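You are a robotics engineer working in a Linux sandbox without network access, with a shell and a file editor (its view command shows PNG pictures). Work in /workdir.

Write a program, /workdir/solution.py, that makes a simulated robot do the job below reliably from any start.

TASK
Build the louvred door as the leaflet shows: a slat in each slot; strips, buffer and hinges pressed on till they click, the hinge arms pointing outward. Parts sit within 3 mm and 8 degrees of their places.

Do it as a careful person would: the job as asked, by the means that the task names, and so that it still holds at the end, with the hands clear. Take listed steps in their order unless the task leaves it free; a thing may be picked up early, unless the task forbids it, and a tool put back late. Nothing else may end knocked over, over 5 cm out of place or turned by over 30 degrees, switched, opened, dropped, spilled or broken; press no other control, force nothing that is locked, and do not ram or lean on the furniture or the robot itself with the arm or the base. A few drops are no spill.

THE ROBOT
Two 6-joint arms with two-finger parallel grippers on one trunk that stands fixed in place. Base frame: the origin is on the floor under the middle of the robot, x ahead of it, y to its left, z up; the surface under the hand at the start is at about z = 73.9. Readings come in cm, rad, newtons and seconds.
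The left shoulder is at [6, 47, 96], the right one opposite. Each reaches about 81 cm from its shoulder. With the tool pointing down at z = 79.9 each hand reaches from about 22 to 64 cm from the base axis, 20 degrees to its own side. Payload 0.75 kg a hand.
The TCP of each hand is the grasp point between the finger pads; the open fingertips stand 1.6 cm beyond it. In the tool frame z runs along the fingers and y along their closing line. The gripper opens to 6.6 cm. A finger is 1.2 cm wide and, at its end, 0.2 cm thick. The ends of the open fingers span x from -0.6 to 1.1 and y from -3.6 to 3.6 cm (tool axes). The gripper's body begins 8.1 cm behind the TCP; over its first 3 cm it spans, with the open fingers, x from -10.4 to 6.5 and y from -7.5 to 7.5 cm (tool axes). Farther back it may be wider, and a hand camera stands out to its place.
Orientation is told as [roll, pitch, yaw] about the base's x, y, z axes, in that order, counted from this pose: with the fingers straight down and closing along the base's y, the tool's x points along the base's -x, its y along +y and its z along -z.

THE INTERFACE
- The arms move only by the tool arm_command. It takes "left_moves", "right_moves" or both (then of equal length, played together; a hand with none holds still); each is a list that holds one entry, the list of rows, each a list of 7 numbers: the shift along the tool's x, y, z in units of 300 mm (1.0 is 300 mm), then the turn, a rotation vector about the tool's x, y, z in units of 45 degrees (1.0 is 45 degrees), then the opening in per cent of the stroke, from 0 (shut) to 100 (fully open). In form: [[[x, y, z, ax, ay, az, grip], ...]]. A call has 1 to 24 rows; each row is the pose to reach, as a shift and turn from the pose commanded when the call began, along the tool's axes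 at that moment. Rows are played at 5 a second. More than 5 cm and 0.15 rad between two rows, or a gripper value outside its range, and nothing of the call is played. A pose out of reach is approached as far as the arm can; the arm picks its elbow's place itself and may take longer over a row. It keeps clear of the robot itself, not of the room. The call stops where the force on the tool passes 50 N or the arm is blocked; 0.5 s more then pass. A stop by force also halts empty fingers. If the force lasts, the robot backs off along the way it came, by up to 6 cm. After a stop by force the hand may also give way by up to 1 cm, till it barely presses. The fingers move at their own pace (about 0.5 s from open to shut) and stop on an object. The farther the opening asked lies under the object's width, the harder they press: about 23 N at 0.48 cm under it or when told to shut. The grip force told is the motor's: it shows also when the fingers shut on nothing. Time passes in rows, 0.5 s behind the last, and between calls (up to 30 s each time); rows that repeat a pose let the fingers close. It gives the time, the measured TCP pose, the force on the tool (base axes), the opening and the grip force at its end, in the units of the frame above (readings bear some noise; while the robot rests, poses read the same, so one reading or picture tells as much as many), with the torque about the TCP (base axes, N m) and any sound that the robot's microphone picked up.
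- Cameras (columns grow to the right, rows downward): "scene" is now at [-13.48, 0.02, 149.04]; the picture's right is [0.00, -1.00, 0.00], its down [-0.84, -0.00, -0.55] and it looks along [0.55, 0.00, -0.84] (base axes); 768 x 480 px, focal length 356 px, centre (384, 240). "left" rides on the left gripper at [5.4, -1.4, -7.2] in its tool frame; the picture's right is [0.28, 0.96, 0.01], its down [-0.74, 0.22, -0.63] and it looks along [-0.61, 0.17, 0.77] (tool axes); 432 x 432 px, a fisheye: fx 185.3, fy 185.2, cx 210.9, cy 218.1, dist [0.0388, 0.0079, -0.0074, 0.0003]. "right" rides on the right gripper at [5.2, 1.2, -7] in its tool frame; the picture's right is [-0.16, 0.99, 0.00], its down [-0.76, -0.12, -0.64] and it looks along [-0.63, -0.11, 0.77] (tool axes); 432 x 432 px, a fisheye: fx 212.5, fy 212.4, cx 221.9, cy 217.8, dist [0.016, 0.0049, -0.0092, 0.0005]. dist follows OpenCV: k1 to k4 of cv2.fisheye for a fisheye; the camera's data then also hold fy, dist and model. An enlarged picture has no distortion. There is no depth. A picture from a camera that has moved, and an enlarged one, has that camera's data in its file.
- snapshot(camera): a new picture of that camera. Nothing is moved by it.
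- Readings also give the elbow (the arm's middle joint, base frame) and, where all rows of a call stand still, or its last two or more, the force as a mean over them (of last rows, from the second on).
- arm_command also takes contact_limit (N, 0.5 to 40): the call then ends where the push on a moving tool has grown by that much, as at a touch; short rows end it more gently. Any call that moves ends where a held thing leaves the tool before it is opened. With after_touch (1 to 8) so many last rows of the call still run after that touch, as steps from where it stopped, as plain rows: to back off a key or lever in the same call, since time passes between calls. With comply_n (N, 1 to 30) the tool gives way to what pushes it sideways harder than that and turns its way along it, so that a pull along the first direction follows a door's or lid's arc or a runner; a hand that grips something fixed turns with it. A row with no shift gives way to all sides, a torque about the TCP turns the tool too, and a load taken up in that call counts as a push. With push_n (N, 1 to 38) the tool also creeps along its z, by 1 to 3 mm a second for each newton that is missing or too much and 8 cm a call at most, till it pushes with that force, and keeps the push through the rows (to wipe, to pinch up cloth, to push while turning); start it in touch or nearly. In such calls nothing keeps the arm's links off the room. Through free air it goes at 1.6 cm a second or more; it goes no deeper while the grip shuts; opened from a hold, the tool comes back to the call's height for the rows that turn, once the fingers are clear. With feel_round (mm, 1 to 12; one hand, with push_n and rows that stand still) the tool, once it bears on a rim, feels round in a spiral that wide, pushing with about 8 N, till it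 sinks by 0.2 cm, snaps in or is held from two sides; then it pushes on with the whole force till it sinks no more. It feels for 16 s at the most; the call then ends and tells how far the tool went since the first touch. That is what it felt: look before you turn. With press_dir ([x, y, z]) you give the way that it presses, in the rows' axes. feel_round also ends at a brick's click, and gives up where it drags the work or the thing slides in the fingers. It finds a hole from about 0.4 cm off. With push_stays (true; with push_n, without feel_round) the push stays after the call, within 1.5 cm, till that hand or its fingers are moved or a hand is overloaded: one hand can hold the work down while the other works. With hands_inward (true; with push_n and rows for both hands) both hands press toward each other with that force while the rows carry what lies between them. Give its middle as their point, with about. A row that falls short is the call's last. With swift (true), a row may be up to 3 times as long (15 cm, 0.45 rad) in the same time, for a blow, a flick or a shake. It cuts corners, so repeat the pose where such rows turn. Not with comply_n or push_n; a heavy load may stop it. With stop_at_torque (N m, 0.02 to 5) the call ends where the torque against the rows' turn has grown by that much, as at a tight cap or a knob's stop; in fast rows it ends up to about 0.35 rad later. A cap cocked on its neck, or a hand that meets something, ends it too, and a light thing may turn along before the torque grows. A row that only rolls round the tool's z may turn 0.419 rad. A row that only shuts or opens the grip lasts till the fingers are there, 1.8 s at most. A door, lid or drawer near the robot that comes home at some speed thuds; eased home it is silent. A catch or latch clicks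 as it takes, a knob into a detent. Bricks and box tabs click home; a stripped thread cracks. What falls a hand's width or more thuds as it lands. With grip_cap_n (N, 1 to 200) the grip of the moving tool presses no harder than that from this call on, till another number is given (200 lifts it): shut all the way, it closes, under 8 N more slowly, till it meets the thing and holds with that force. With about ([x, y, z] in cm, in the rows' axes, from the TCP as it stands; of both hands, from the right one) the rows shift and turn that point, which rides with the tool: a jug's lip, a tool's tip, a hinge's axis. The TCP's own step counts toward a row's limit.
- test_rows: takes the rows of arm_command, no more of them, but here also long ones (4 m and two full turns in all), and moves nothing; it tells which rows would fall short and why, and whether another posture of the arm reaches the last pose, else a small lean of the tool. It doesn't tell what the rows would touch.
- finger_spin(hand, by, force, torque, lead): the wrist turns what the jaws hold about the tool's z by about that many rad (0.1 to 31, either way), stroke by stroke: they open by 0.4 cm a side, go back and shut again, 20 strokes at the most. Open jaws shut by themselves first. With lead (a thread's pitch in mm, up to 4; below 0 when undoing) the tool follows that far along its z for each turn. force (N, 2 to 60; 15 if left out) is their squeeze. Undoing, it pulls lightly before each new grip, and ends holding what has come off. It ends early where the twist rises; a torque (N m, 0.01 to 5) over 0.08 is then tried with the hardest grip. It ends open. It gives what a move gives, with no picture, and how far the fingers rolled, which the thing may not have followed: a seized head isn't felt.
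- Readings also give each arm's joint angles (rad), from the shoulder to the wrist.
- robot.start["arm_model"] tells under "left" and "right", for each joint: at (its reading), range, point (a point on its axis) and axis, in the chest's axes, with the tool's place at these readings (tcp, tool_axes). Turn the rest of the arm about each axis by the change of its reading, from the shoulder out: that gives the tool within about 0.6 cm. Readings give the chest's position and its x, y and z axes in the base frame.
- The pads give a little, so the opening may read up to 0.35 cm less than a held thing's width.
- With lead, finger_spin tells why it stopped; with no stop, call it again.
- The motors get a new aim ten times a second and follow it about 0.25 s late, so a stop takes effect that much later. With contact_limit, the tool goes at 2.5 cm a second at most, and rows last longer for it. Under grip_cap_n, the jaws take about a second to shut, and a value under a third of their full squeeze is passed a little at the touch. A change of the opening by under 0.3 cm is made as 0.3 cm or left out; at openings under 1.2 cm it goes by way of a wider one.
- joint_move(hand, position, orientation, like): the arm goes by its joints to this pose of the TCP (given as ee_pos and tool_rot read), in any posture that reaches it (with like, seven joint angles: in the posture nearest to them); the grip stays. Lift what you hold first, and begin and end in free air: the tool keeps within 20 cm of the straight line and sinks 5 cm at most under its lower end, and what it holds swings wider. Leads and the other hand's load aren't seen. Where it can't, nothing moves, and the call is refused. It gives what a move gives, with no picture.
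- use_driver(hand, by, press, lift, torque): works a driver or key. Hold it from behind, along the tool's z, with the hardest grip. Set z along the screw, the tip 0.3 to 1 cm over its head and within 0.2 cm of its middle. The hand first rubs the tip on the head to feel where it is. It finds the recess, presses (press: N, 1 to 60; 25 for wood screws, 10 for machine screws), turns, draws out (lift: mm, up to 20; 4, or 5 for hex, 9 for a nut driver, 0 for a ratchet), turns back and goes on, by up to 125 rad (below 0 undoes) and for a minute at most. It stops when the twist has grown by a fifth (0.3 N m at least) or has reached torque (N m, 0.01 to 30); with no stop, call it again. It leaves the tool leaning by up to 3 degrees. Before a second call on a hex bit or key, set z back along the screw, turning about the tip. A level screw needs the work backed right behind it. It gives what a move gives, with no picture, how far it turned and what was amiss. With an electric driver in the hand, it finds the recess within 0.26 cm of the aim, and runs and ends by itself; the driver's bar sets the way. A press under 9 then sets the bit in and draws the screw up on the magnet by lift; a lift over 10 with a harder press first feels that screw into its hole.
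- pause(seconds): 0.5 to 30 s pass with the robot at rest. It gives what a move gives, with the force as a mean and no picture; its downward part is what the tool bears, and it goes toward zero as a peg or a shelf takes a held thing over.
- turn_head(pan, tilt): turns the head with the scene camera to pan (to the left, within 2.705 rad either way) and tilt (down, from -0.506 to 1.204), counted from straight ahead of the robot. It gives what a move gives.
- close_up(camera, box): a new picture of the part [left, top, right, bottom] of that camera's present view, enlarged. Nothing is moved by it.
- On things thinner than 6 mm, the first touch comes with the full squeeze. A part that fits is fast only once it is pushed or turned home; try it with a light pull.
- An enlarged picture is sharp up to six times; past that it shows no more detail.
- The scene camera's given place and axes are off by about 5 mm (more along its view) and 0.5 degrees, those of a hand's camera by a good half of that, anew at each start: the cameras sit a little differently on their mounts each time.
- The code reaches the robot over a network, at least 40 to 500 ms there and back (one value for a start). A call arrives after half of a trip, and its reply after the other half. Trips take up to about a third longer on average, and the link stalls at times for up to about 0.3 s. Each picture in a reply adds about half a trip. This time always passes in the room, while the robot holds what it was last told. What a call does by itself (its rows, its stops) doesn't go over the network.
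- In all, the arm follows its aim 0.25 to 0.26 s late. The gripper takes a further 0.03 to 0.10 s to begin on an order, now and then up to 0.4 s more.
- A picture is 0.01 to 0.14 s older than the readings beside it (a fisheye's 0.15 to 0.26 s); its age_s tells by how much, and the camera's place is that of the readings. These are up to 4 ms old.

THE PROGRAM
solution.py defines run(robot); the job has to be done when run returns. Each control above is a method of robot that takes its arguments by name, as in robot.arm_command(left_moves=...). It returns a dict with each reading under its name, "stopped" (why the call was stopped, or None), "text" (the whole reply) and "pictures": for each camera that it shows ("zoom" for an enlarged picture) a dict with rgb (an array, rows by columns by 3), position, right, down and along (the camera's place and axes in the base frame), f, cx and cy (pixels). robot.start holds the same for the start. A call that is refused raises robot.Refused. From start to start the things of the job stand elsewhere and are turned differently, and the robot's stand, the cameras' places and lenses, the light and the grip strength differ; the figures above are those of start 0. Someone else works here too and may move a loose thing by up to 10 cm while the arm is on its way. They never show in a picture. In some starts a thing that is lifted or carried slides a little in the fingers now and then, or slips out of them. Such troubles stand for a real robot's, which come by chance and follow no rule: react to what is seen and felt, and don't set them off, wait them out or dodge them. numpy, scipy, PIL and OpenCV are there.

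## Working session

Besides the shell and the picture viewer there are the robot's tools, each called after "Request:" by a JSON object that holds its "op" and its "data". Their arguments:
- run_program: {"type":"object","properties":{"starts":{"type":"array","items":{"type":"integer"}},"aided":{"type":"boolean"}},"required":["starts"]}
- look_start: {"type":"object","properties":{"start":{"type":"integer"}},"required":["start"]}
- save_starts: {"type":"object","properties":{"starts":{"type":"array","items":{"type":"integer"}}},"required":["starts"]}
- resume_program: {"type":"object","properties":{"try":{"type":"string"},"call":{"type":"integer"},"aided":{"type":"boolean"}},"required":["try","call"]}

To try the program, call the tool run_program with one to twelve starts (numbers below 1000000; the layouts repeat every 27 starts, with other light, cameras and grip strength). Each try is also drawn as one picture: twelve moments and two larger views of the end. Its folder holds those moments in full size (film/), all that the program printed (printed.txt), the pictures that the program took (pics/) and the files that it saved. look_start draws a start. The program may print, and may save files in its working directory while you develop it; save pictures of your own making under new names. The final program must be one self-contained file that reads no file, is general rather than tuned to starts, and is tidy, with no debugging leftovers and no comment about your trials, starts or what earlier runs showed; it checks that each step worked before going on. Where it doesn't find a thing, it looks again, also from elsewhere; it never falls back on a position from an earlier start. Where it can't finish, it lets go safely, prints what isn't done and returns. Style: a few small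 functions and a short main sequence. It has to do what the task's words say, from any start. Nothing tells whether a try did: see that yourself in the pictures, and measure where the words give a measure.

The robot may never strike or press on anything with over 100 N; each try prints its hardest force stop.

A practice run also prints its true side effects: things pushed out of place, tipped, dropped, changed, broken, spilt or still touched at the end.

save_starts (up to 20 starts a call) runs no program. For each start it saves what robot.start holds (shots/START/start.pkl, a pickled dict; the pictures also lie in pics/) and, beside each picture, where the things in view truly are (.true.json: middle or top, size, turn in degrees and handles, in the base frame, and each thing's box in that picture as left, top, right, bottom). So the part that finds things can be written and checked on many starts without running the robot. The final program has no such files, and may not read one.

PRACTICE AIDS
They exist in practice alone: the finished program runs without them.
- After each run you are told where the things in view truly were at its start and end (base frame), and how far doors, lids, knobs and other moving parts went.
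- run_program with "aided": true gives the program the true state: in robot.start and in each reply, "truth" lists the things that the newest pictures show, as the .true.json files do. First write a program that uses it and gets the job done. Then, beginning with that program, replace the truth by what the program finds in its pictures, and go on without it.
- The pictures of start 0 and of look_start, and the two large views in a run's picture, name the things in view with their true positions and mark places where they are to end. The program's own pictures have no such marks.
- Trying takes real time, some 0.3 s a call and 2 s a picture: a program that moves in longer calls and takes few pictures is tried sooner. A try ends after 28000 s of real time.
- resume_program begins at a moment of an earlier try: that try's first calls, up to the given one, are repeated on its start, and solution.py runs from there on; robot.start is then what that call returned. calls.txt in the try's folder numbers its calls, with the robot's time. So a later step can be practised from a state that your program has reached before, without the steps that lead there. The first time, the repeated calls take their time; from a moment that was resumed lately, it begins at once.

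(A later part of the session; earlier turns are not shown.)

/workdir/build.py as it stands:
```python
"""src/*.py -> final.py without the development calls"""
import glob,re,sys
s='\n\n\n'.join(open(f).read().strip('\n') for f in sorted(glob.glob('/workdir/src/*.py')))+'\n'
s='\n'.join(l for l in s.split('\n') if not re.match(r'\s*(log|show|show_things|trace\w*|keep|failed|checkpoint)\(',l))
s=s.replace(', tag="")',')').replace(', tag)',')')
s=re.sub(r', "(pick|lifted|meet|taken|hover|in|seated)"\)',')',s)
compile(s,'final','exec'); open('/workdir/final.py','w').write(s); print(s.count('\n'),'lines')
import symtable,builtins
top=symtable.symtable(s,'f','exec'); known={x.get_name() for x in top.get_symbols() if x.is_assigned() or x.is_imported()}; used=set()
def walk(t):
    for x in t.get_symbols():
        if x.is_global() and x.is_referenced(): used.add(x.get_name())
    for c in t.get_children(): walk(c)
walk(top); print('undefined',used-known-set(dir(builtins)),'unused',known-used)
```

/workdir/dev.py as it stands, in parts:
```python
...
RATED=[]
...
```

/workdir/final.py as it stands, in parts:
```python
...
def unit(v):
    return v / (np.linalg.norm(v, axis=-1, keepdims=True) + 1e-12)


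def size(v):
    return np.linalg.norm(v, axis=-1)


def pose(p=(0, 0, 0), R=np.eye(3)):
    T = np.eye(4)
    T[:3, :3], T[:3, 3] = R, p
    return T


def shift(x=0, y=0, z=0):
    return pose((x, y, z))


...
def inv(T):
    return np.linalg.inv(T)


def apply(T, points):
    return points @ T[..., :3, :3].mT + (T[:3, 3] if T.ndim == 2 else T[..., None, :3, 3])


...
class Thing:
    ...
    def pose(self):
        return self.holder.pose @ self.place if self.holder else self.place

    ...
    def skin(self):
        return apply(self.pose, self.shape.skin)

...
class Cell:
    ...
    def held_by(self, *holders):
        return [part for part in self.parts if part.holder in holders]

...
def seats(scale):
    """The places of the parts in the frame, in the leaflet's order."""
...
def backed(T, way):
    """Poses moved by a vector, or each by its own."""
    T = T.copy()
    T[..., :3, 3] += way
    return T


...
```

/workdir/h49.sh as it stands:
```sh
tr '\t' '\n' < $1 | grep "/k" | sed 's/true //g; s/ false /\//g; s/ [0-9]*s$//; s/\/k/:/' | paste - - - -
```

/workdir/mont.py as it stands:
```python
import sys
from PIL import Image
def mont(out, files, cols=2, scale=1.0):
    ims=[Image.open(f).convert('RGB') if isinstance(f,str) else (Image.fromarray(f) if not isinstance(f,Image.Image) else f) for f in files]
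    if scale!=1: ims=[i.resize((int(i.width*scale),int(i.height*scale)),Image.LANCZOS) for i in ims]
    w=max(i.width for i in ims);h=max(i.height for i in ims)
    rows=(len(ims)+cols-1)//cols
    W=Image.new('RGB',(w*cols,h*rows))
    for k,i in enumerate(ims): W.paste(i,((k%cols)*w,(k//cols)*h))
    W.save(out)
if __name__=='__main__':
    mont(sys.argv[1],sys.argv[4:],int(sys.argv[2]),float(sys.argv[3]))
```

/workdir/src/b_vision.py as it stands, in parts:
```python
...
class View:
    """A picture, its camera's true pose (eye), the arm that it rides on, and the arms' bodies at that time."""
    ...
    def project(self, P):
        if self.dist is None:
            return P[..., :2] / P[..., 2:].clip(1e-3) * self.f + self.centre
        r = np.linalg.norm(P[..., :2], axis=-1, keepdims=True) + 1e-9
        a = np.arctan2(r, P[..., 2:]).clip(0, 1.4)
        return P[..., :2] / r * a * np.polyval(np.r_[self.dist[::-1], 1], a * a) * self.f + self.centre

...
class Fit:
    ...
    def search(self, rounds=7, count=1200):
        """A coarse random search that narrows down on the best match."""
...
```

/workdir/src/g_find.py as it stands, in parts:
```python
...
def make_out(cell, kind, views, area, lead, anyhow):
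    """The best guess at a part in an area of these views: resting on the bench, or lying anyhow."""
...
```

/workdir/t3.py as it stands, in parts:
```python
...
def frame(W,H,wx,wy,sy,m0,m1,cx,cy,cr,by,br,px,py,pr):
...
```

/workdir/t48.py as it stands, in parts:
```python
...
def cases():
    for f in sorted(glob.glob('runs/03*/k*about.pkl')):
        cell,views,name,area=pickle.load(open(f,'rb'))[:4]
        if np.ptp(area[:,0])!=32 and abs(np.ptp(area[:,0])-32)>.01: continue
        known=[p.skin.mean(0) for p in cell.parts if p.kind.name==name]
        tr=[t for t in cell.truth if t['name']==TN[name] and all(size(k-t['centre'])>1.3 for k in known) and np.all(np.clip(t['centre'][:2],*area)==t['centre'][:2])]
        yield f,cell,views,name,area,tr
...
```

```bash
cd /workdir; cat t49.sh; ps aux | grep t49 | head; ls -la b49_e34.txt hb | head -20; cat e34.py
```

```text
for i in 0 1; do python t49.py $i "$@" > o_$i.txt 2>&1 & done; wait; cat o_0.txt o_1.txt | sort -k2,2 -k1,1 | paste - -
agent    11414  0.0  0.1   5260  4216 ?        S    06:54   0:00 sh t49.sh
agent    11728  0.0  0.0   4320  2644 ?        S    07:06   0:00 grep t49
-rw-r--r-- 1 agent agent    0 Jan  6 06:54 b49_e34.txt

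hb:
total 9928
drwxr-xr-x  2 agent agent   4096 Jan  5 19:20 .
drwxr-xr-x 12 agent agent   4096 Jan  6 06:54 ..
-rw-r--r--  1 agent agent 259690 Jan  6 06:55 h03127k0331.png
-rw-r--r--  1 agent agent 240072 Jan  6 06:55 h03127k0512.png
-rw-r--r--  1 agent agent 213139 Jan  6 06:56 h03127k0899.png
-rw-r--r--  1 agent agent 204502 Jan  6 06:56 h03127k0988.png
-rw-r--r--  1 agent agent 203501 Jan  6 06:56 h03127k0998.png
-rw-r--r--  1 agent agent 253790 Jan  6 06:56 h03130k0318.png
-rw-r--r--  1 agent agent 254311 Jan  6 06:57 h03130k0764.png
-rw-r--r--  1 agent agent 239059 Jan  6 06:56 h03130k0860.png
-rw-r--r--  1 agent agent 235806 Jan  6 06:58 h03130k0869.png
-rw-r--r--  1 agent agent 261586 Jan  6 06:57 h03130k1043.png
-rw-r--r--  1 agent agent 231132 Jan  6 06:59 h03130k1271.png
-rw-r--r--  1 agent agent 244447 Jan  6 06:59 h03130k1364.png
-rw-r--r--  1 agent agent 212981 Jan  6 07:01 h03130k1419.png
-rw-r--r--  1 agent agent 230519 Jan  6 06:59 h03130k1439.png
from ed import *
setdef('src/b_vision.py','covered','''
    def covered(self, scene, spare=3):
        """Which pixels a scene of (shape, pose) covers, with some to spare. A fisheye bends the outlines."""
        mask = np.zeros(self.size[::-1], np.uint8)
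        for P in (unit(apply(inv(self.eye) @ T, hull)) for shape, T in scene for hull in shape.hulls):
            P = P[P[:, 2] > 0.2]
            if len(P):
                corners = P[cv2.convexHull((P[:, :2] / P[:, 2:]).astype(np.float32), returnPoints=False).ravel()]
                rim = np.linspace(corners, np.roll(corners, -1, 0), 16, axis=1).reshape(-1, 3)
                cv2.fillPoly(mask, [self.project(rim).round().astype(np.int32)], 1)
        return cv2.dilate(mask, np.ones((3, 3)), iterations=spare) > 0
''')
sub('src/g_find.py',
'"""The part that these views show in an area, if any: resting on the bench, or lying anyhow."""',
'"""The best guess at a part in an area of these views: resting on the bench, or lying anyhow."""',
'''        found = sift(cell, things[:1] + bred(turned_over(cell, kind, things[0].place)), views, 1, CLOSE_PLAY)
    return [thing for thing in found if thing.likeness > 1.06 * least]
''','''        things = things[:1] + bred(turned_over(cell, kind, things[0].place))
        found = sift(cell, things, views, 1, CLOSE_PLAY)
    return (found or things)[0]


def is_clear(guess):
    return guess.likeness > 1.06 * LOOKS[guess.name].least


def admit(cell, kind, guess):
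    """Takes a guess for a part, if it is clear enough."""
    if not is_clear(guess):
        return None
    enlist(cell, kind, [guess], False)
    return guess
''',
'''    ways = unit(apply(hands, arm.mount[None, :3, 3])[:, 0] - point)
''','''    eyes = apply(hands, arm.mount[None, :3, 3])[:, 0]
    ways = unit(eyes - point)
    blocked = np.array([hidden(ring(*point, reach / 2) - eye, [(cell.trunk.bulk, pose(-eye))]).mean() for eye in eyes])
''',
'apart.clip(0, 0.7) + 1.5 * ways[:, 2])','apart.clip(0, 0.7) + 1.5 * ways[:, 2] - 2 * blocked)',
'''    found = make_out(cell, kind, views, area, lead, anyhow)
    enlist(cell, kind, found, False)
    show_things(cell, views, "about", found)
    return found[0] if found else None
''','''    return make_out(cell, kind, views, area, lead, anyhow)
''',
'''        if found := look_about(cell, kind, part.skin.mean(0), size(part.shape.skin).max() + 2, part.pose, False):
            return found
''','''        guess = look_about(cell, kind, part.skin.mean(0), size(part.shape.skin).max() + 2, part.pose, False)
        if admit(cell, kind, guess):
            return guess
''')
setdef('src/g_find.py','hunt','''
def hunt(cell, kind, lead):
    """Looks for a part where one was last seen or suspected, and again at what shows up there unclearly or aside."""
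    guess = look_about(cell, kind, np.r_[lead[:2, 3], cell.table + 1], 16, lead, True)
    if guess.likeness > 0.8 * LOOKS[kind.name].least and (not is_clear(guess) or size((guess.pose - lead)[:2, 3]) > 4):
        guess = look_about(cell, kind, guess.skin.mean(0), size(kind.shape.skin).max() + 4, guess.pose, True)
    return admit(cell, kind, guess)
''')
for f in ('t49.py','t58.py','t86.py'):
    import re
    s=open(f).read(); s=re.sub(r'found=(make_out\(.*?(True|False)\))',r'found=list(filter(is_clear,[\1]))',s); open(f,'w').write(s)
```

```bash
cd /workdir && for i in $(seq 1 56); do pgrep -f t49.py >/dev/null || break; sleep 10; done; pgrep -f t49.py | wc -l; wc -l o_0.txt o_1.txt; sh h49.sh b49_e34.txt
```

```text
1
  27 o_0.txt
  24 o_1.txt
  51 total
```

```bash
cd /workdir && for i in $(seq 1 56); do pgrep -f t49.py >/dev/null || break; sleep 5; done; pgrep -f t49.py | wc -l; sleep 1; sh h49.sh b49_e34.txt
```

```text
0
03130:1621 buffer 72/5 OK	03138:1185 buffer 36/46 WRONG	03138:1234 buffer 32/37 WRONG	036178:0937 buffer 42/21 OK
037167:0910 buffer 59/4 OK	03130:1271 hinge 59/33 OK	03130:1364 hinge 66/46 OK	03130:1419 hinge 0/42 none
03130:1439 hinge 0/31 none	03130:1474 hinge 61/45 OK	03134:1101 hinge 0/37 none	03134:1153 hinge 0/53 MISS
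03134:1172 hinge 0/44 none	03362:0898 hinge 71/30 OK	03396:0816 hinge 58/47 OK	03396:0863 hinge 60/51 OK
03396:0912 hinge 47/49 MISS	036179:0949 hinge 63/44 OK	037163:0814 hinge 20/44 MISS	037163:1193 hinge 56/36 OK
037163:1208 hinge 56/33 OK	037163:1334 hinge 42/41 MISS	037163:1448 hinge 46/45 MISS	037170:0920 hinge 57/36 OK
03127:0331 slat 90/40 OK	03127:0512 slat 88/14 OK	03130:0318 slat 87/19 OK	03130:0764 slat 0/59 WRONG
03130:0860 slat 0/11 none	03130:0869 slat 89/43 OK	03131:0491 slat 78/66 OK	03132:0487 slat 90/0 OK
03134:0659 slat 59/36 OK	03134:0693 slat 65/0 OK	03138:0161 slat 65/23 OK	03232:0152 slat 94/7 OK
03243:0312 slat 79/23 OK	03243:1083 slat 59/69 WRONG	03246:0355 slat 93/29 OK	034124:0640 slat 90/58 OK
034124:0702 slat 69/54 OK	034124:0729 slat 90/16 OK	03127:0899 strip 68/35 OK	03127:0988 strip 0/30 none
03127:0998 strip 75/51 OK	03130:1043 strip 81/41 OK	03232:0775 strip 79/22 OK	03242:0753 strip 72/48 OK
03242:0843 strip 0/41 none	03242:0854 strip 0/38 none	03242:0870 strip 0/72 WRONG	03242:0900 strip 0/64 WRONG
03367:0718 strip 84/64 OK	03391:0750 strip 80/67 OK	03391:0761 strip 79/63 OK	
```

```bash
cd /workdir && cat t49.py; sed -n 1,30p dev.py; diff <(cat bak/src_046/*.py) <(cat src/*.py) | head -120
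```

```text
"""hunt benchmark: t49.py part-of-2 [regex]"""
from dev import *
import dev,re,t48
NEG='30/k1419|30/k1439|34/k1101|34/k1172|42/k0843|42/k0854|42/k0870|42/k0900|27/k0988|30/k0860'
SKIP='34/k0990|34/k11[6-9][013]|27/k0361|30/k1449'
dev.log=lambda *a:None; lk=likeness; n=0
for f,cell,views,name,area,tr in t48.cases():
    if not (tr or re.search(NEG,f)) or re.search(SKIP,f) or (len(sys.argv)>2 and not re.search(sys.argv[2],f+name)): continue
    n+=1
    if n%2!=int(sys.argv[1]): continue
    seat=cell.frame.pose@seats(cell.scale)[len(cell.held_by(cell.frame))][1]
    lead=backed(seat,np.r_[area.mean(0)-seat[:2,3],3]) if size(area.mean(0)-seat[:2,3])<5 else shift(*area.mean(0),90)
    R=RATED; R.clear(); t0=time.time()
    found=list(filter(is_clear,[make_out(cell,cell.kinds[name],views,area,lead,True)]))
    def ok(t):
        mid=apply(t.pose,(t.shape.skin.min(0)+t.shape.skin.max(0))/2); return any(size(mid-u['centre'])<1.3 for u in tr)
    print(f[5:8]+f[14:-10],name,'true %d false %d'%tuple(100*max([s for s,t in R if ok(t)==k],default=0) for k in (True,False)),'OK' if found and ok(found[0]) else 'WRONG' if found else 'MISS' if tr else 'none','%ds'%(time.time()-t0),flush=True)
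    best=max(R,key=lambda p:p[0])[1]; cv2.imwrite(f'hb/h{f[5:8]}{f[14:16]}{f[17:22]}.png',crops(cell,views,best,160)[...,::-1])
import sys,pickle,time,glob,json,os
os.environ['OPENBLAS_NUM_THREADS']='1'
sys.path.insert(0,'/workdir')
for _f in sorted(glob.glob('/workdir/src/*.py')): exec(compile(open(_f).read(),_f,'exec'))
from mont import mont
np.set_printoptions(precision=3,suppress=True,linewidth=170)
def draw(view,scene,k=2,crop=None,pad=25,cols=((255,0,0),(0,255,0),(255,0,255),(0,255,255),(255,255,0))):
    im=cv2.resize(view.rgb,None,fx=k,fy=k,interpolation=cv2.INTER_CUBIC); box=None
    for j,(sh,T) in enumerate(scene):
        if not len(sh.samples): continue
        P,al,_=view.edges(sh,T,scene)
        if not len(P): continue
        uv,n=view.place(T,P,al)
        for p in (uv+.5)*k-.5: cv2.circle(im,(int(p[0]*16),int(p[1]*16)),12,cols[j%5],-1,cv2.LINE_AA,4)
        if crop==j: box=(np.r_[uv.min(0)-pad,uv.max(0)+pad].clip(0)*k).astype(int)
    return im if box is None else im[box[1]:box[3],box[0]:box[2]]
def scaled(s): return np.diag([s,s,s,1.])
def rectify(view,T,xs,ys,res=40,grid=1.0):
    gx,gy=np.meshgrid(np.arange(xs[0],xs[1],1/res),np.arange(ys[1],ys[0],-1/res))
    im=view.read(view.rgb,view.project(apply(T,np.dstack([gx,gy,0*gx])))).copy()
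    if grid:
        for x in np.arange(np.ceil(xs[0]),xs[1],grid):
            u=int(round((x-xs[0])*res)); cv2.putText(im,'%g'%x,(u-5,12),0,.38,(255,0,0),1)
            for y in np.arange(np.ceil(ys[0]),ys[1],grid):
                v=int(round((ys[1]-y)*res)); cv2.drawMarker(im,(u,v),(255,0,0),cv2.MARKER_CROSS,4)
                if x==np.ceil(xs[0]): cv2.putText(im,'%g'%y,(0,v-2),0,.38,(255,0,0),1)
    return im
def data(s): return pickle.load(open(glob.glob(f'/workdir/runs/00[789]_start{s}/data.pkl')[0],'rb'))
def true_scale(D):
    t=[t for t in D['truth'] if t['name']=='door frame'][0]; return (t['size'][0]+t['size'][1])/57.6,t['foot_top_z'][0]
253c253
<         """Which pixels a scene of (shape, pose) covers, with some to spare."""
---
>         """Which pixels a scene of (shape, pose) covers, with some to spare. A fisheye bends the outlines."""
255,256c255,256
<         for P in (apply(inv(self.eye) @ T, hull) for shape, T in scene for hull in shape.hulls):
<             P = P[unit(P)[:, 2] > 0.2]
---
>         for P in (unit(apply(inv(self.eye) @ T, hull)) for shape, T in scene for hull in shape.hulls):
>             P = P[P[:, 2] > 0.2]
258c258,260
<                 cv2.fillConvexPoly(mask, cv2.convexHull(self.project(P).round().astype(np.int32)), 1)
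---
>                 corners = P[cv2.convexHull((P[:, :2] / P[:, 2:]).astype(np.float32), returnPoints=False).ravel()]
>                 rim = np.linspace(corners, np.roll(corners, -1, 0), 16, axis=1).reshape(-1, 3)
>                 cv2.fillPoly(mask, [self.project(rim).round().astype(np.int32)], 1)
1453c1455
<     """The part that these views show in an area, if any: resting on the bench, or lying anyhow."""
---
>     """The best guess at a part in an area of these views: resting on the bench, or lying anyhow."""
1466,1467c1468,1482
<         found = sift(cell, things[:1] + bred(turned_over(cell, kind, things[0].place)), views, 1, CLOSE_PLAY)
<     return [thing for thing in found if thing.likeness > 1.06 * least]
---
>         things = things[:1] + bred(turned_over(cell, kind, things[0].place))
>         found = sift(cell, things, views, 1, CLOSE_PLAY)
>     return (found or things)[0]
> 
> 
> def is_clear(guess):
>     return guess.likeness > 1.06 * LOOKS[guess.name].least
> 
> 
> def admit(cell, kind, guess):
>     """Takes a guess for a part, if it is clear enough."""
>     if not is_clear(guess):
>         return None
>     enlist(cell, kind, [guess], False)
>     return guess
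1480c1495,1497
<     ways = unit(apply(hands, arm.mount[None, :3, 3])[:, 0] - point)
---
>     eyes = apply(hands, arm.mount[None, :3, 3])[:, 0]
>     ways = unit(eyes - point)
>     blocked = np.array([hidden(ring(*point, reach / 2) - eye, [(cell.trunk.bulk, pose(-eye))]).mean() for eye in eyes])
1483c1500
<         travel(cell, arm, hands[np.argmax(apart.clip(0, 0.7) + 1.5 * ways[:, 2])])
---
>         travel(cell, arm, hands[np.argmax(apart.clip(0, 0.7) + 1.5 * ways[:, 2] - 2 * blocked)])
1486,1489c1503
<     found = make_out(cell, kind, views, area, lead, anyhow)
<     enlist(cell, kind, found, False)
<     show_things(cell, views, "about", found)
<     return found[0] if found else None
---
>     return make_out(cell, kind, views, area, lead, anyhow)
1493,1498c1507,1511
<     """Looks for a part under the place where one was last seen or suspected, and again if it shows up aside of that."""
<     found = look_about(cell, kind, np.r_[lead[:2, 3], cell.table + 1], 16, lead, True)
<     if not found or size((found.pose - lead)[:2, 3]) < 4:
<         return found
<     cell.parts.remove(found)
<     return look_about(cell, kind, found.skin.mean(0), size(kind.shape.skin).max() + 4, found.pose, True)
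---
>     """Looks for a part where one was last seen or suspected, and again at what shows up there unclearly or aside."""
>     guess = look_about(cell, kind, np.r_[lead[:2, 3], cell.table + 1], 16, lead, True)
>     if guess.likeness > 0.8 * LOOKS[kind.name].least and (not is_clear(guess) or size((guess.pose - lead)[:2, 3]) > 4):
>         guess = look_about(cell, kind, guess.skin.mean(0), size(kind.shape.skin).max() + 4, guess.pose, True)
>     return admit(cell, kind, guess)
1510,1511c1523,1525
<         if found := look_about(cell, kind, part.skin.mean(0), size(part.shape.skin).max() + 2, part.pose, False):
<             return found
---
>         guess = look_about(cell, kind, part.skin.mean(0), size(part.shape.skin).max() + 2, part.pose, False)
>         if admit(cell, kind, guess):
>             return guess
```

```bash
cd /workdir && grep -n "random\|RNG\|rng" src/*.py | head -20; cat > t90.py <<'EOF'
"""two hunt cases under both masks and several seeds: t90.py old|new"""
from dev import *
import dev,re,t48
dev.log=lambda *a:None
if sys.argv[1]=='old':
    def covered(self, scene, spare=3):
        mask = np.zeros(self.size[::-1], np.uint8)
        for P in (apply(inv(self.eye) @ T, hull) for shape, T in scene for hull in shape.hulls):
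            P = P[unit(P)[:, 2] > 0.2]
            if len(P):
                cv2.fillConvexPoly(mask, cv2.convexHull(self.project(P).round().astype(np.int32)), 1)
        return cv2.dilate(mask, np.ones((3, 3)), iterations=spare) > 0
    View.covered=covered
for f,cell,views,name,area,tr in t48.cases():
    if not re.search('38/k1234|43/k1083',f): continue
    seat=cell.frame.pose@seats(cell.scale)[len(cell.held_by(cell.frame))][1]
    lead=backed(seat,np.r_[area.mean(0)-seat[:2,3],3]) if size(area.mean(0)-seat[:2,3])<5 else shift(*area.mean(0),90)
    for rep in range(3):
        R=RATED; R.clear(); t0=time.time()
        found=list(filter(is_clear,[make_out(cell,cell.kinds[name],views,area,lead,True)]))
        def ok(t):
            mid=apply(t.pose,(t.shape.skin.min(0)+t.shape.skin.max(0))/2); return any(size(mid-u['centre'])<1.3 for u in tr)
        print(sys.argv[1],f[5:8]+f[14:-10],name,'true %d false %d'%tuple(100*max([s for s,t in R if ok(t)==k],default=0) for k in (True,False)),'OK' if found and ok(found[0]) else 'WRONG' if found else 'MISS' if tr else 'none','%ds'%(time.time()-t0),flush=True)
EOF
(timeout 560 python t90.py old > o_0.txt 2>&1 & timeout 560 python t90.py new > o_1.txt 2>&1; wait); cat o_0.txt o_1.txt
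```

```text
src/a_geom.py:21:RANDOM = np.random.default_rng(0)
src/b_vision.py:298:        """A coarse random search that narrows down on the best match."""
src/h_skills.py:174:    places[:, :3, :3] = Rotation.random(len(places), RANDOM).as_matrix()
old 03138/k1234 buffer true 62 false 36 OK 32s
old 03138/k1234 buffer true 61 false 27 OK 30s
old 03138/k1234 buffer true 62 false 36 OK 29s
old 03243/k1083 slat true 59 false 69 WRONG 18s
old 03243/k1083 slat true 59 false 51 OK 31s
old 03243/k1083 slat true 59 false 51 OK 31s
new 03138/k1234 buffer true 62 false 39 OK 32s
new 03138/k1234 buffer true 59 false 36 OK 29s
new 03138/k1234 buffer true 62 false 36 OK 29s
new 03243/k1083 slat true 59 false 69 WRONG 18s
new 03243/k1083 slat true 59 false 51 OK 32s
new 03243/k1083 slat true 59 false 51 OK 30s
```

```bash
cd /workdir && python build.py && cp final.py solution.py && cp final.py bak/final_051.py && cp -r src bak/src_051; rm -rf runs/044_*/pics runs/045_*/pics runs/046_*/pics runs/047_*/pics runs/043_*/pics; du -sh runs; wc -l solution.py; grep -n "log(\|show_\|pickle\|open(\|imwrite\|RATED\|truth" solution.py | head; free -m
```

```text
2004 lines
undefined set() unused {'run'}
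6.2G	runs
2004 solution.py
222:        self.tone = cv2.GaussianBlur(np.log(self.rgb.astype(np.float32) + 40), (0, 0), 0.8)
               total        used        free      shared  buff/cache   available
Mem:            3983         393        2284          13        1562        3590
Swap:              0           0           0
```

Request:
{"op": "run_program", "data": {"starts": [430,431,432,433,434,435,436,437,438,439]}}

```text
start 430: the program ran to its end; ended at 1810 s after 1130 calls; force stops 0; side effects: none; picture: runs/051_start430/film.png
truly, at the start (base frame, cm): door frame middle [51.0, -3.4, 76.5], turned -102.0 degrees; louvre slat middle [65.3, 39.9, 76.7], turned 61.0 degrees; louvre slat middle [63.8, 37.3, 76.7], turned 61.0 degrees; louvre slat middle [62.4, 34.7, 76.7], turned 61.0 degrees; louvre slat middle [60.9, 32.1, 76.7], turned 61.0 degrees; louvre slat middle [59.4, 29.5, 76.7], turned 61.0 degrees; louvre slat middle [58.0, 26.9, 76.7], turned 61.0 degrees; louvre slat middle [56.5, 24.2, 76.7], turned 61.0 degrees; louvre slat middle [55.0, 21.6, 76.7], turned 61.0 degrees; cover strip middle [47.3, -23.5, 75.1], turned -13.0 degrees; cover strip middle [45.3, -27.9, 75.1], turned -7.0 degrees; door hinge middle [68.7, -39.2, 75.6], turned -102.0 degrees; door hinge middle [30.9, -36.3, 77.0], turned -101.0 degrees; door buffer middle [51.2, -39.5, 75.1], turned 131.0 degrees; hinge holder middle [35.2, -37.2, 75.2], turned -101.0 degrees; corner post middle [61.6, 77.6, 81.6], turned -106.0 degrees
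truly, at the end (base frame, cm): door frame middle [51.4, -3.0, 76.5], turned -102.0 degrees; louvre slat middle [53.6, 7.2, 76.1], turned 78.0 degrees; louvre slat middle [53.0, 4.3, 76.1], turned 78.0 degrees; louvre slat middle [52.3, 1.4, 76.1], turned 78.0 degrees; louvre slat middle [51.6, -1.6, 76.1], turned 78.0 degrees; louvre slat middle [51.1, -4.5, 76.1], turned 78.0 degrees; louvre slat middle [50.4, -7.4, 76.1], turned 78.0 degrees; louvre slat middle [49.8, -10.4, 76.1], turned 78.0 degrees; louvre slat middle [49.2, -13.3, 76.1], turned 78.0 degrees; cover strip middle [43.8, -1.4, 78.5], turned 78.0 degrees; cover strip middle [59.0, -4.6, 78.5], turned 78.0 degrees; door hinge middle [65.3, 4.8, 78.7], turned -101.0 degrees; door hinge middle [60.9, -15.8, 78.7], turned -103.0 degrees; door buffer middle [41.3, -0.9, 78.1], turned -172.0 degrees; plinth clip middle [34.4, -72.3, 76.5], turned -104.0 degrees; hinge holder middle [35.2, -37.2, 75.2], turned -101.0 degrees
The door is built.

start 431: the program ran to its end; ended at 1535 s after 1007 calls; force stops 0; side effects: none; picture: runs/051_start431/film.png
truly, at the start (base frame, cm): door frame middle [39.2, -4.9, 75.5], turned -5.0 degrees; louvre slat middle [51.8, 41.6, 75.7], turned 86.0 degrees; louvre slat middle [51.9, 38.3, 75.7], turned 89.0 degrees; louvre slat middle [51.9, 35.1, 75.7], turned 86.0 degrees; louvre slat middle [51.9, 31.9, 75.7], turned 89.0 degrees; louvre slat middle [52.0, 28.7, 75.7], turned 84.0 degrees; louvre slat middle [52.0, 25.4, 75.7], turned 86.0 degrees; louvre slat middle [52.0, 22.2, 75.7], turned 86.0 degrees; louvre slat middle [52.0, 19.0, 75.7], turned 84.0 degrees; cover strip middle [41.8, -21.7, 74.0], turned -8.0 degrees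; cover strip middle [54.3, -28.9, 74.0], turned 175.0 degrees; door hinge middle [27.2, -32.4, 75.3], turned 173.0 degrees; door hinge middle [59.7, -43.6, 75.3], turned -122.0 degrees; door buffer middle [45.2, -45.4, 73.9], turned -142.0 degrees; hinge holder middle [37.7, -37.0, 74.0], turned -94.0 degrees; slat rack middle [51.9, 30.3, 74.2], turned -90.0 degrees
truly, at the end (base frame, cm): door frame middle [40.2, -1.1, 75.5], turned -23.0 degrees; louvre slat middle [29.8, 3.2, 75.0], turned -23.0 degrees; louvre slat middle [32.8, 1.9, 75.0], turned 157.0 degrees; louvre slat middle [35.8, 0.7, 75.0], turned 157.0 degrees; louvre slat middle [38.7, -0.6, 75.0], turned 157.0 degrees; louvre slat middle [41.8, -1.8, 75.0], turned 157.0 degrees; louvre slat middle [44.7, -3.1, 75.0], turned 157.0 degrees; louvre slat middle [47.7, -4.1, 75.0], turned 157.0 degrees; louvre slat middle [50.7, -5.5, 75.0], turned 157.0 degrees; cover strip middle [37.0, -8.9, 77.6], turned -23.0 degrees; cover strip middle [43.5, 6.6, 77.6], turned -23.0 degrees; door hinge middle [34.8, 15.1, 77.8], turned -23.0 degrees; door hinge middle [55.6, 6.4, 77.8], turned -23.0 degrees; door buffer middle [36.0, -11.3, 77.1], turned -77.0 degrees; corner post middle [42.4, 77.8, 81.1], turned -89.0 degrees; hinge holder middle [37.7, -37.0, 74.0], turned -94.0 degrees
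The door is built.

start 432: the program ran to its end; ended at 1697 s after 1142 calls; force stops 0; side effects: none; picture: runs/051_start432/film.png
truly, at the start (base frame, cm): door frame middle [45.3, -2.9, 76.2], turned -101.0 degrees; louvre slat middle [59.4, 41.9, 76.4], turned 0.0 degrees; louvre slat middle [58.7, 38.8, 76.4], turned 0.0 degrees; louvre slat middle [58.0, 35.8, 76.4], turned 0.0 degrees; louvre slat middle [57.3, 32.8, 76.4], turned 0.0 degrees; louvre slat middle [56.6, 29.8, 76.4], turned 0.0 degrees; louvre slat middle [55.9, 26.7, 76.4], turned 0.0 degrees; louvre slat middle [55.3, 23.7, 76.4], turned 0.0 degrees; louvre slat middle [54.6, 20.7, 76.4], turned 0.0 degrees; cover strip middle [39.6, -25.6, 74.7], turned -4.0 degrees; cover strip middle [60.9, -25.3, 74.7], turned -90.0 degrees; door hinge middle [49.8, -43.1, 75.4], turned 122.0 degrees; door hinge middle [33.1, -43.4, 76.0], turned 67.0 degrees; door buffer middle [40.3, -42.9, 74.7], turned -177.0 degrees; hinge holder middle [42.4, -34.7, 74.8], turned -97.0 degrees; leaflet middle [76.7, -11.6, 87.2], turned -100.0 degrees
truly, at the end (base frame, cm): door frame middle [45.9, -2.1, 76.2], turned -102.0 degrees; louvre slat middle [48.1, 8.5, 75.8], turned 78.0 degrees; louvre slat middle [47.6, 5.4, 75.8], turned 78.0 degrees; louvre slat middle [46.9, 2.4, 75.8], turned 78.0 degrees; louvre slat middle [46.2, -0.6, 75.8], turned 78.0 degrees; louvre slat middle [45.5, -3.7, 75.8], turned 78.0 degrees; louvre slat middle [44.9, -6.7, 75.8], turned 78.0 degrees; louvre slat middle [44.3, -9.7, 75.8], turned 78.0 degrees; louvre slat middle [43.5, -12.7, 75.8], turned 78.0 degrees; cover strip middle [38.0, -0.4, 78.3], turned -102.0 degrees; cover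 strip middle [53.8, -3.9, 78.3], turned -103.0 degrees; door hinge middle [60.3, 5.9, 78.4], turned -102.0 degrees; door hinge middle [55.7, -15.4, 78.4], turned -102.0 degrees; door buffer middle [35.5, 0.2, 77.8], turned -151.0 degrees; corner post middle [37.6, 80.3, 82.2], turned -96.0 degrees; plinth clip middle [40.4, -73.9, 76.1], turned -95.0 degrees
The door is built.

start 433: the program ran to its end; ended at 1600 s after 1040 calls; force stops 0; side effects: none; picture: runs/051_start433/film.png
truly, at the start (base frame, cm): door frame middle [39.7, 12.3, 76.3], turned 0.0 degrees; louvre slat middle [37.9, 53.1, 76.5], turned 100.0 degrees; louvre slat middle [38.4, 50.1, 76.5], turned 100.0 degrees; louvre slat middle [38.9, 47.2, 76.5], turned 100.0 degrees; louvre slat middle [39.4, 44.3, 76.5], turned 100.0 degrees; louvre slat middle [39.9, 41.4, 76.5], turned 100.0 degrees; louvre slat middle [40.5, 38.5, 76.5], turned 100.0 degrees; louvre slat middle [41.0, 35.6, 76.5], turned 100.0 degrees; louvre slat middle [41.5, 32.6, 76.5], turned 100.0 degrees; cover strip middle [43.2, -12.4, 74.9], turned 0.0 degrees; cover strip middle [41.3, -34.8, 74.9], turned -178.0 degrees; door hinge middle [70.3, -20.5, 76.2], turned -125.0 degrees; door hinge middle [50.1, -5.2, 75.4], turned -58.0 degrees; door buffer middle [35.6, -3.1, 74.9], turned 112.0 degrees; slat rack middle [39.7, 42.8, 75.1], turned -80.0 degrees; hinge holder middle [40.9, -28.7, 75.0], turned -87.0 degrees
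truly, at the end (base frame, cm): door frame middle [36.9, 15.2, 76.3], turned 14.0 degrees; louvre slat middle [26.9, 12.8, 75.9], turned 14.0 degrees; louvre slat middle [29.8, 13.4, 75.9], turned 14.0 degrees; louvre slat middle [32.6, 14.1, 75.9], turned 14.0 degrees; louvre slat middle [35.5, 14.8, 75.9], turned 14.0 degrees; louvre slat middle [38.4, 15.5, 75.9], turned 14.0 degrees; louvre slat middle [41.3, 16.2, 75.9], turned 14.0 degrees; louvre slat middle [44.1, 17.0, 75.9], turned 14.0 degrees; louvre slat middle [47.0, 17.6, 75.9], turned 14.0 degrees; cover strip middle [38.8, 7.7, 78.3], turned 14.0 degrees; cover strip middle [35.1, 22.7, 78.3], turned -166.0 degrees; door hinge middle [44.2, 29.1, 78.4], turned 14.0 degrees; door hinge middle [24.1, 24.2, 78.4], turned 13.0 degrees; door buffer middle [39.3, 5.3, 77.9], turned -66.0 degrees; cupboard top middle [38.1, 70.5, 77.5], turned 171.0 degrees; slat rack middle [39.7, 42.7, 75.1], turned -80.0 degrees
The door is built.

start 434: the program ran to its end; ended at 1568 s after 1028 calls; force stops 0; side effects: none; picture: runs/051_start434/film.png
truly, at the start (base frame, cm): door frame middle [44.5, -3.1, 77.3], turned -87.0 degrees; louvre slat middle [31.9, 42.9, 77.5], turned 122.0 degrees; louvre slat middle [33.6, 40.1, 77.5], turned 122.0 degrees; louvre slat middle [35.3, 37.4, 77.5], turned 122.0 degrees; louvre slat middle [37.0, 34.7, 77.5], turned 122.0 degrees; louvre slat middle [38.7, 32.0, 77.5], turned 122.0 degrees; louvre slat middle [40.4, 29.3, 77.5], turned 122.0 degrees; louvre slat middle [42.1, 26.5, 77.5], turned 122.0 degrees; louvre slat middle [43.8, 23.8, 77.5], turned 122.0 degrees; cover strip middle [47.5, -26.1, 75.8], turned 0.0 degrees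; cover strip middle [45.9, -45.7, 75.8], turned -1.0 degrees; door hinge middle [69.5, -34.6, 77.1], turned -86.0 degrees; door hinge middle [50.7, -31.6, 76.5], turned -91.0 degrees; door buffer middle [33.8, -30.8, 75.7], turned 35.0 degrees; slat rack middle [37.9, 33.3, 76.0], turned -58.0 degrees; hinge holder middle [46.8, -37.3, 75.8], turned -86.0 degrees
truly, at the end (base frame, cm): door frame middle [44.5, -2.8, 77.3], turned -87.0 degrees; louvre slat middle [43.9, 8.3, 76.8], turned 93.0 degrees; louvre slat middle [44.2, 5.1, 76.8], turned 93.0 degrees; louvre slat middle [44.3, 1.9, 76.8], turned 93.0 degrees; louvre slat middle [44.4, -1.3, 76.8], turned 93.0 degrees; louvre slat middle [44.5, -4.5, 76.8], turned 93.0 degrees; louvre slat middle [44.6, -7.7, 76.8], turned 93.0 degrees; louvre slat middle [44.8, -10.9, 76.8], turned 93.0 degrees; louvre slat middle [44.9, -14.1, 76.8], turned 93.0 degrees; cover strip middle [36.1, -3.2, 79.4], turned -87.0 degrees; cover strip middle [52.8, -2.5, 79.4], turned -87.0 degrees; door hinge middle [57.7, -13.5, 79.6], turned -88.0 degrees; door hinge middle [56.7, 9.0, 79.6], turned -87.0 degrees; door buffer middle [33.5, -3.3, 78.9], turned -127.0 degrees; corner post middle [29.9, 75.6, 82.2], turned -73.0 degrees; cupboard top middle [38.3, 61.1, 78.2], turned -173.0 degrees
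The door is built.

start 435: the program ran to its end; ended at 2287 s after 1310 calls; force stops 0; side effects: none; picture: runs/051_start435/film.png
truly, at the start (base frame, cm): door frame middle [38.6, 0.6, 77.0], turned -16.0 degrees; louvre slat middle [36.1, 35.6, 77.2], turned 81.0 degrees; louvre slat middle [37.4, 33.1, 77.2], turned 81.0 degrees; louvre slat middle [38.7, 30.6, 77.2], turned 81.0 degrees; louvre slat middle [39.9, 28.1, 77.2], turned 81.0 degrees; louvre slat middle [41.2, 25.6, 77.2], turned 81.0 degrees; louvre slat middle [42.4, 23.1, 77.2], turned 81.0 degrees; louvre slat middle [43.7, 20.5, 77.2], turned 81.0 degrees; louvre slat middle [45.0, 18.0, 77.2], turned 81.0 degrees; cover strip middle [32.3, -19.9, 75.7], turned -10.0 degrees; cover strip middle [32.1, -27.4, 75.7], turned -21.0 degrees; door hinge middle [39.4, -45.4, 76.9], turned -50.0 degrees; door hinge middle [49.0, -40.9, 76.9], turned -166.0 degrees; door buffer middle [35.4, -15.2, 75.7], turned -98.0 degrees; hinge holder middle [29.0, -37.2, 75.7], turned -99.0 degrees; slat rack middle [40.5, 26.8, 75.9], turned -63.0 degrees
truly, at the end (base frame, cm): door frame middle [39.3, -2.3, 77.0], turned -29.0 degrees; louvre slat middle [30.8, 2.6, 76.6], turned 151.0 degrees; louvre slat middle [33.2, 1.1, 76.6], turned 151.0 degrees; louvre slat middle [35.7, -0.2, 76.6], turned 151.0 degrees; louvre slat middle [38.1, -1.6, 76.6], turned 151.0 degrees; louvre slat middle [40.6, -3.0, 76.6], turned 151.0 degrees; louvre slat middle [43.0, -4.4, 76.6], turned 151.0 degrees; louvre slat middle [45.5, -5.6, 76.6], turned 151.0 degrees; louvre slat middle [47.9, -7.0, 76.6], turned 151.0 degrees; cover strip middle [35.7, -8.6, 78.9], turned 151.0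 degrees; cover strip middle [42.9, 4.1, 78.9], turned -29.0 degrees; door hinge middle [53.4, 2.6, 79.0], turned -29.0 degrees; door hinge middle [36.3, 12.3, 79.0], turned -29.0 degrees; door buffer middle [34.6, -10.7, 78.5], turned 86.0 degrees; hinge holder middle [29.0, -37.2, 75.7], turned -99.0 degrees; plinth clip middle [27.4, -74.3, 77.0], turned -99.0 degrees
The door is built.

start 436: the program ran to its end; ended at 1682 s after 1036 calls; force stops 0; side effects: none; picture: runs/051_start436/film.png
truly, at the start (base frame, cm): door frame middle [41.4, -1.5, 77.1], turned 7.0 degrees; louvre slat middle [23.5, 42.1, 77.3], turned 101.0 degrees; louvre slat middle [25.4, 40.0, 77.3], turned 101.0 degrees; louvre slat middle [27.4, 37.8, 77.3], turned 101.0 degrees; louvre slat middle [29.3, 35.7, 77.3], turned 101.0 degrees; louvre slat middle [31.3, 33.5, 77.3], turned 101.0 degrees; louvre slat middle [33.2, 31.4, 77.3], turned 101.0 degrees; louvre slat middle [35.2, 29.2, 77.3], turned 101.0 degrees; louvre slat middle [37.1, 27.1, 77.3], turned 101.0 degrees; cover strip middle [43.3, -21.1, 75.7], turned 12.0 degrees; cover strip middle [45.1, -28.9, 75.7], turned -172.0 degrees; door hinge middle [64.9, -23.2, 76.9], turned -87.0 degrees; door hinge middle [40.2, -46.4, 76.9], turned 109.0 degrees; door buffer middle [67.6, -38.5, 75.7], turned -22.0 degrees; hinge holder middle [46.8, -36.2, 75.8], turned -79.0 degrees; slat rack middle [30.3, 34.6, 75.9], turned -48.0 degrees
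truly, at the end (base frame, cm): door frame middle [40.0, 0.8, 77.1], turned 25.0 degrees; louvre slat middle [30.8, -3.6, 76.7], turned 25.0 degrees; louvre slat middle [33.4, -2.2, 76.7], turned 25.0 degrees; louvre slat middle [36.1, -1.0, 76.7], turned 25.0 degrees; louvre slat middle [38.7, 0.2, 76.7], turned 25.0 degrees; louvre slat middle [41.3, 1.4, 76.7], turned 25.0 degrees; louvre slat middle [43.9, 2.7, 76.7], turned 25.0 degrees; louvre slat middle [46.6, 3.9, 76.7], turned 25.0 degrees; louvre slat middle [49.2, 5.2, 76.7], turned 25.0 degrees; cover strip middle [43.2, -6.0, 79.0], turned -155.0 degrees; cover strip middle [36.7, 7.6, 79.0], turned 25.0 degrees; door hinge middle [25.8, 6.9, 79.2], turned 25.0 degrees; door hinge middle [44.2, 15.6, 79.2], turned 26.0 degrees; door buffer middle [44.2, -8.2, 78.6], turned -102.0 degrees; board rest middle [29.7, 61.0, 75.6], turned -93.0 degrees; cupboard top middle [32.9, 66.6, 78.1], turned -180.0 degrees
The door is built.

start 437: the program ran to its end; ended at 1771 s after 945 calls; force stops 0; side effects: none; picture: runs/051_start437/film.png
truly, at the start (base frame, cm): door frame middle [41.3, 8.8, 76.3], turned -175.0 degrees; louvre slat middle [45.5, 56.3, 76.5], turned 105.0 degrees; louvre slat middle [46.3, 53.5, 76.5], turned 105.0 degrees; louvre slat middle [47.0, 50.8, 76.5], turned 105.0 degrees; louvre slat middle [47.8, 48.1, 76.5], turned 105.0 degrees; louvre slat middle [48.5, 45.3, 76.5], turned 105.0 degrees; louvre slat middle [49.2, 42.6, 76.5], turned 105.0 degrees; louvre slat middle [50.0, 39.9, 76.5], turned 105.0 degrees; louvre slat middle [50.7, 37.1, 76.5], turned 105.0 degrees; cover strip middle [53.9, -9.9, 75.0], turned -174.0 degrees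; cover strip middle [49.8, -14.9, 75.0], turned 4.0 degrees; door hinge middle [49.2, -23.1, 76.7], turned -86.0 degrees; door hinge middle [51.0, -31.9, 76.2], turned 137.0 degrees; door buffer middle [66.8, -22.8, 75.0], turned 30.0 degrees; hinge holder middle [44.9, -23.4, 75.0], turned -86.0 degrees; slat rack middle [48.1, 46.7, 75.2], turned -75.0 degrees
truly, at the end (base frame, cm): door frame middle [45.0, 8.2, 76.3], turned -175.0 degrees; louvre slat middle [54.9, 9.0, 75.9], turned -175.0 degrees; louvre slat middle [52.0, 8.9, 75.9], turned -175.0 degrees; louvre slat middle [49.2, 8.5, 75.9], turned -175.0 degrees; louvre slat middle [46.4, 8.4, 75.9], turned -175.0 degrees; louvre slat middle [43.6, 8.1, 75.9], turned -175.0 degrees; louvre slat middle [40.8, 7.8, 75.9], turned -175.0 degrees; louvre slat middle [37.9, 7.7, 75.9], turned -175.0 degrees; louvre slat middle [35.1, 7.4, 75.9], turned -175.0 degrees; cover strip middle [44.4, 15.6, 78.2], turned 5.0 degrees; cover strip middle [45.6, 0.9, 78.2], turned 5.0 degrees; door hinge middle [55.8, -2.2, 78.3], turned -174.0 degrees; door hinge middle [36.1, -3.8, 78.3], turned -175.0 degrees; door buffer middle [44.2, 17.9, 77.8], turned 70.0 degrees; cupboard top middle [32.4, 76.2, 77.5], turned -171.0 degrees; board rest middle [34.4, 75.1, 74.9], turned -81.0 degrees
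The door is built.

start 438: the program ran to its end; ended at 2075 s after 1146 calls; force stops 0; side effects: none; picture: runs/051_start438/film.png
truly, at the start (base frame, cm): door frame middle [38.4, -6.8, 76.6], turned -80.0 degrees; louvre slat middle [37.8, 40.9, 76.8], turned 101.0 degrees; louvre slat middle [38.4, 37.8, 76.8], turned 101.0 degrees; louvre slat middle [39.0, 34.7, 76.8], turned 101.0 degrees; louvre slat middle [39.6, 31.6, 76.8], turned 101.0 degrees; louvre slat middle [40.3, 28.5, 76.8], turned 101.0 degrees; louvre slat middle [40.9, 25.4, 76.8], turned 101.0 degrees; louvre slat middle [41.5, 22.3, 76.8], turned 101.0 degrees; louvre slat middle [42.1, 19.1, 76.8], turned 101.0 degrees; cover strip middle [50.4, -27.2, 75.2], turned 10.0 degrees; cover strip middle [50.6, -48.6, 75.2], turned 11.0 degrees; door hinge middle [64.6, -35.3, 75.8], turned 2.0 degrees; door hinge middle [66.8, -29.3, 76.5], turned 77.0 degrees; door buffer middle [53.3, -32.9, 75.1], turned -57.0 degrees; hinge holder middle [48.7, -41.7, 75.2], turned -78.0 degrees; slat rack middle [39.9, 30.0, 75.4], turned -79.0 degrees
truly, at the end (base frame, cm): door frame middle [38.5, -6.7, 76.6], turned -80.0 degrees; louvre slat middle [36.5, 4.1, 76.2], turned 100.0 degrees; louvre slat middle [37.1, 1.0, 76.2], turned 100.0 degrees; louvre slat middle [37.7, -2.1, 76.2], turned 100.0 degrees; louvre slat middle [38.1, -5.2, 76.2], turned 100.0 degrees; louvre slat middle [38.7, -8.3, 76.2], turned 100.0 degrees; louvre slat middle [39.4, -11.4, 76.2], turned 100.0 degrees; louvre slat middle [39.8, -14.6, 76.2], turned 100.0 degrees; louvre slat middle [40.5, -17.7, 76.2], turned 100.0 degrees; cover strip middle [30.4, -8.2, 78.8], turned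 100.0 degrees; cover strip middle [46.6, -5.3, 78.7], turned -80.0 degrees; door hinge middle [52.9, -15.4, 78.9], turned -80.0 degrees; door hinge middle [48.9, 6.5, 78.9], turned -79.0 degrees; door buffer middle [27.8, -8.7, 78.3], turned -175.0 degrees; corner post middle [19.5, 71.1, 81.5], turned -66.0 degrees; cupboard top middle [24.9, 59.4, 77.5], turned -165.0 degrees
The door is built.

start 439: the program ran to its end; ended at 1900 s after 1050 calls; force stops 0; side effects: none; picture: runs/051_start439/film.png
truly, at the start (base frame, cm): door frame middle [38.5, 1.7, 76.7], turned -101.0 degrees; louvre slat middle [53.5, 44.4, 76.9], turned -178.0 degrees; louvre slat middle [52.6, 41.6, 76.9], turned -177.0 degrees; louvre slat middle [53.8, 38.8, 76.9], turned -178.0 degrees; louvre slat middle [53.9, 36.0, 76.9], turned -178.0 degrees; louvre slat middle [54.1, 33.1, 76.9], turned -178.0 degrees; louvre slat middle [54.2, 30.3, 76.9], turned -178.0 degrees; louvre slat middle [54.4, 27.5, 76.9], turned -178.0 degrees; louvre slat middle [54.5, 24.7, 76.9], turned -178.0 degrees; cover strip middle [53.5, -16.5, 75.4], turned -88.0 degrees; cover strip middle [36.9, -20.3, 75.4], turned 13.0 degrees; door hinge middle [30.1, -46.8, 76.5], turned 150.0 degrees; door hinge middle [39.8, -44.6, 76.5], turned -59.0 degrees; door buffer middle [22.6, -30.3, 75.4], turned 90.0 degrees; hinge holder middle [37.1, -31.7, 75.4], turned -62.0 degrees; slat rack middle [54.0, 34.5, 75.6], turned -87.0 degrees
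truly, at the end (base frame, cm): door frame middle [38.6, 1.7, 76.7], turned -102.0 degrees; louvre slat middle [40.6, 11.3, 76.3], turned -102.0 degrees; louvre slat middle [40.0, 8.6, 76.3], turned 78.0 degrees; louvre slat middle [39.4, 5.8, 76.3], turned 78.0 degrees; louvre slat middle [38.8, 3.0, 76.3], turned 78.0 degrees; louvre slat middle [38.3, 0.3, 76.3], turned 78.0 degrees; louvre slat middle [37.7, -2.5, 76.3], turned 78.0 degrees; louvre slat middle [37.1, -5.2, 76.3], turned 78.0 degrees; louvre slat middle [36.6, -8.0, 76.3], turned 78.0 degrees; cover strip middle [45.8, 0.2, 78.6], turned -101.0 degrees; cover strip middle [31.4, 3.2, 78.6], turned 79.0 degrees; door hinge middle [47.6, -10.2, 78.7], turned -101.0 degrees; door hinge middle [51.5, 9.1, 78.7], turned -101.0 degrees; door buffer middle [29.1, 3.6, 78.2], turned 44.0 degrees; plinth clip middle [34.8, -73.3, 76.8], turned -98.0 degrees; leg plate middle [41.6, -74.1, 76.6], turned -98.0 degrees
The door is built.
```

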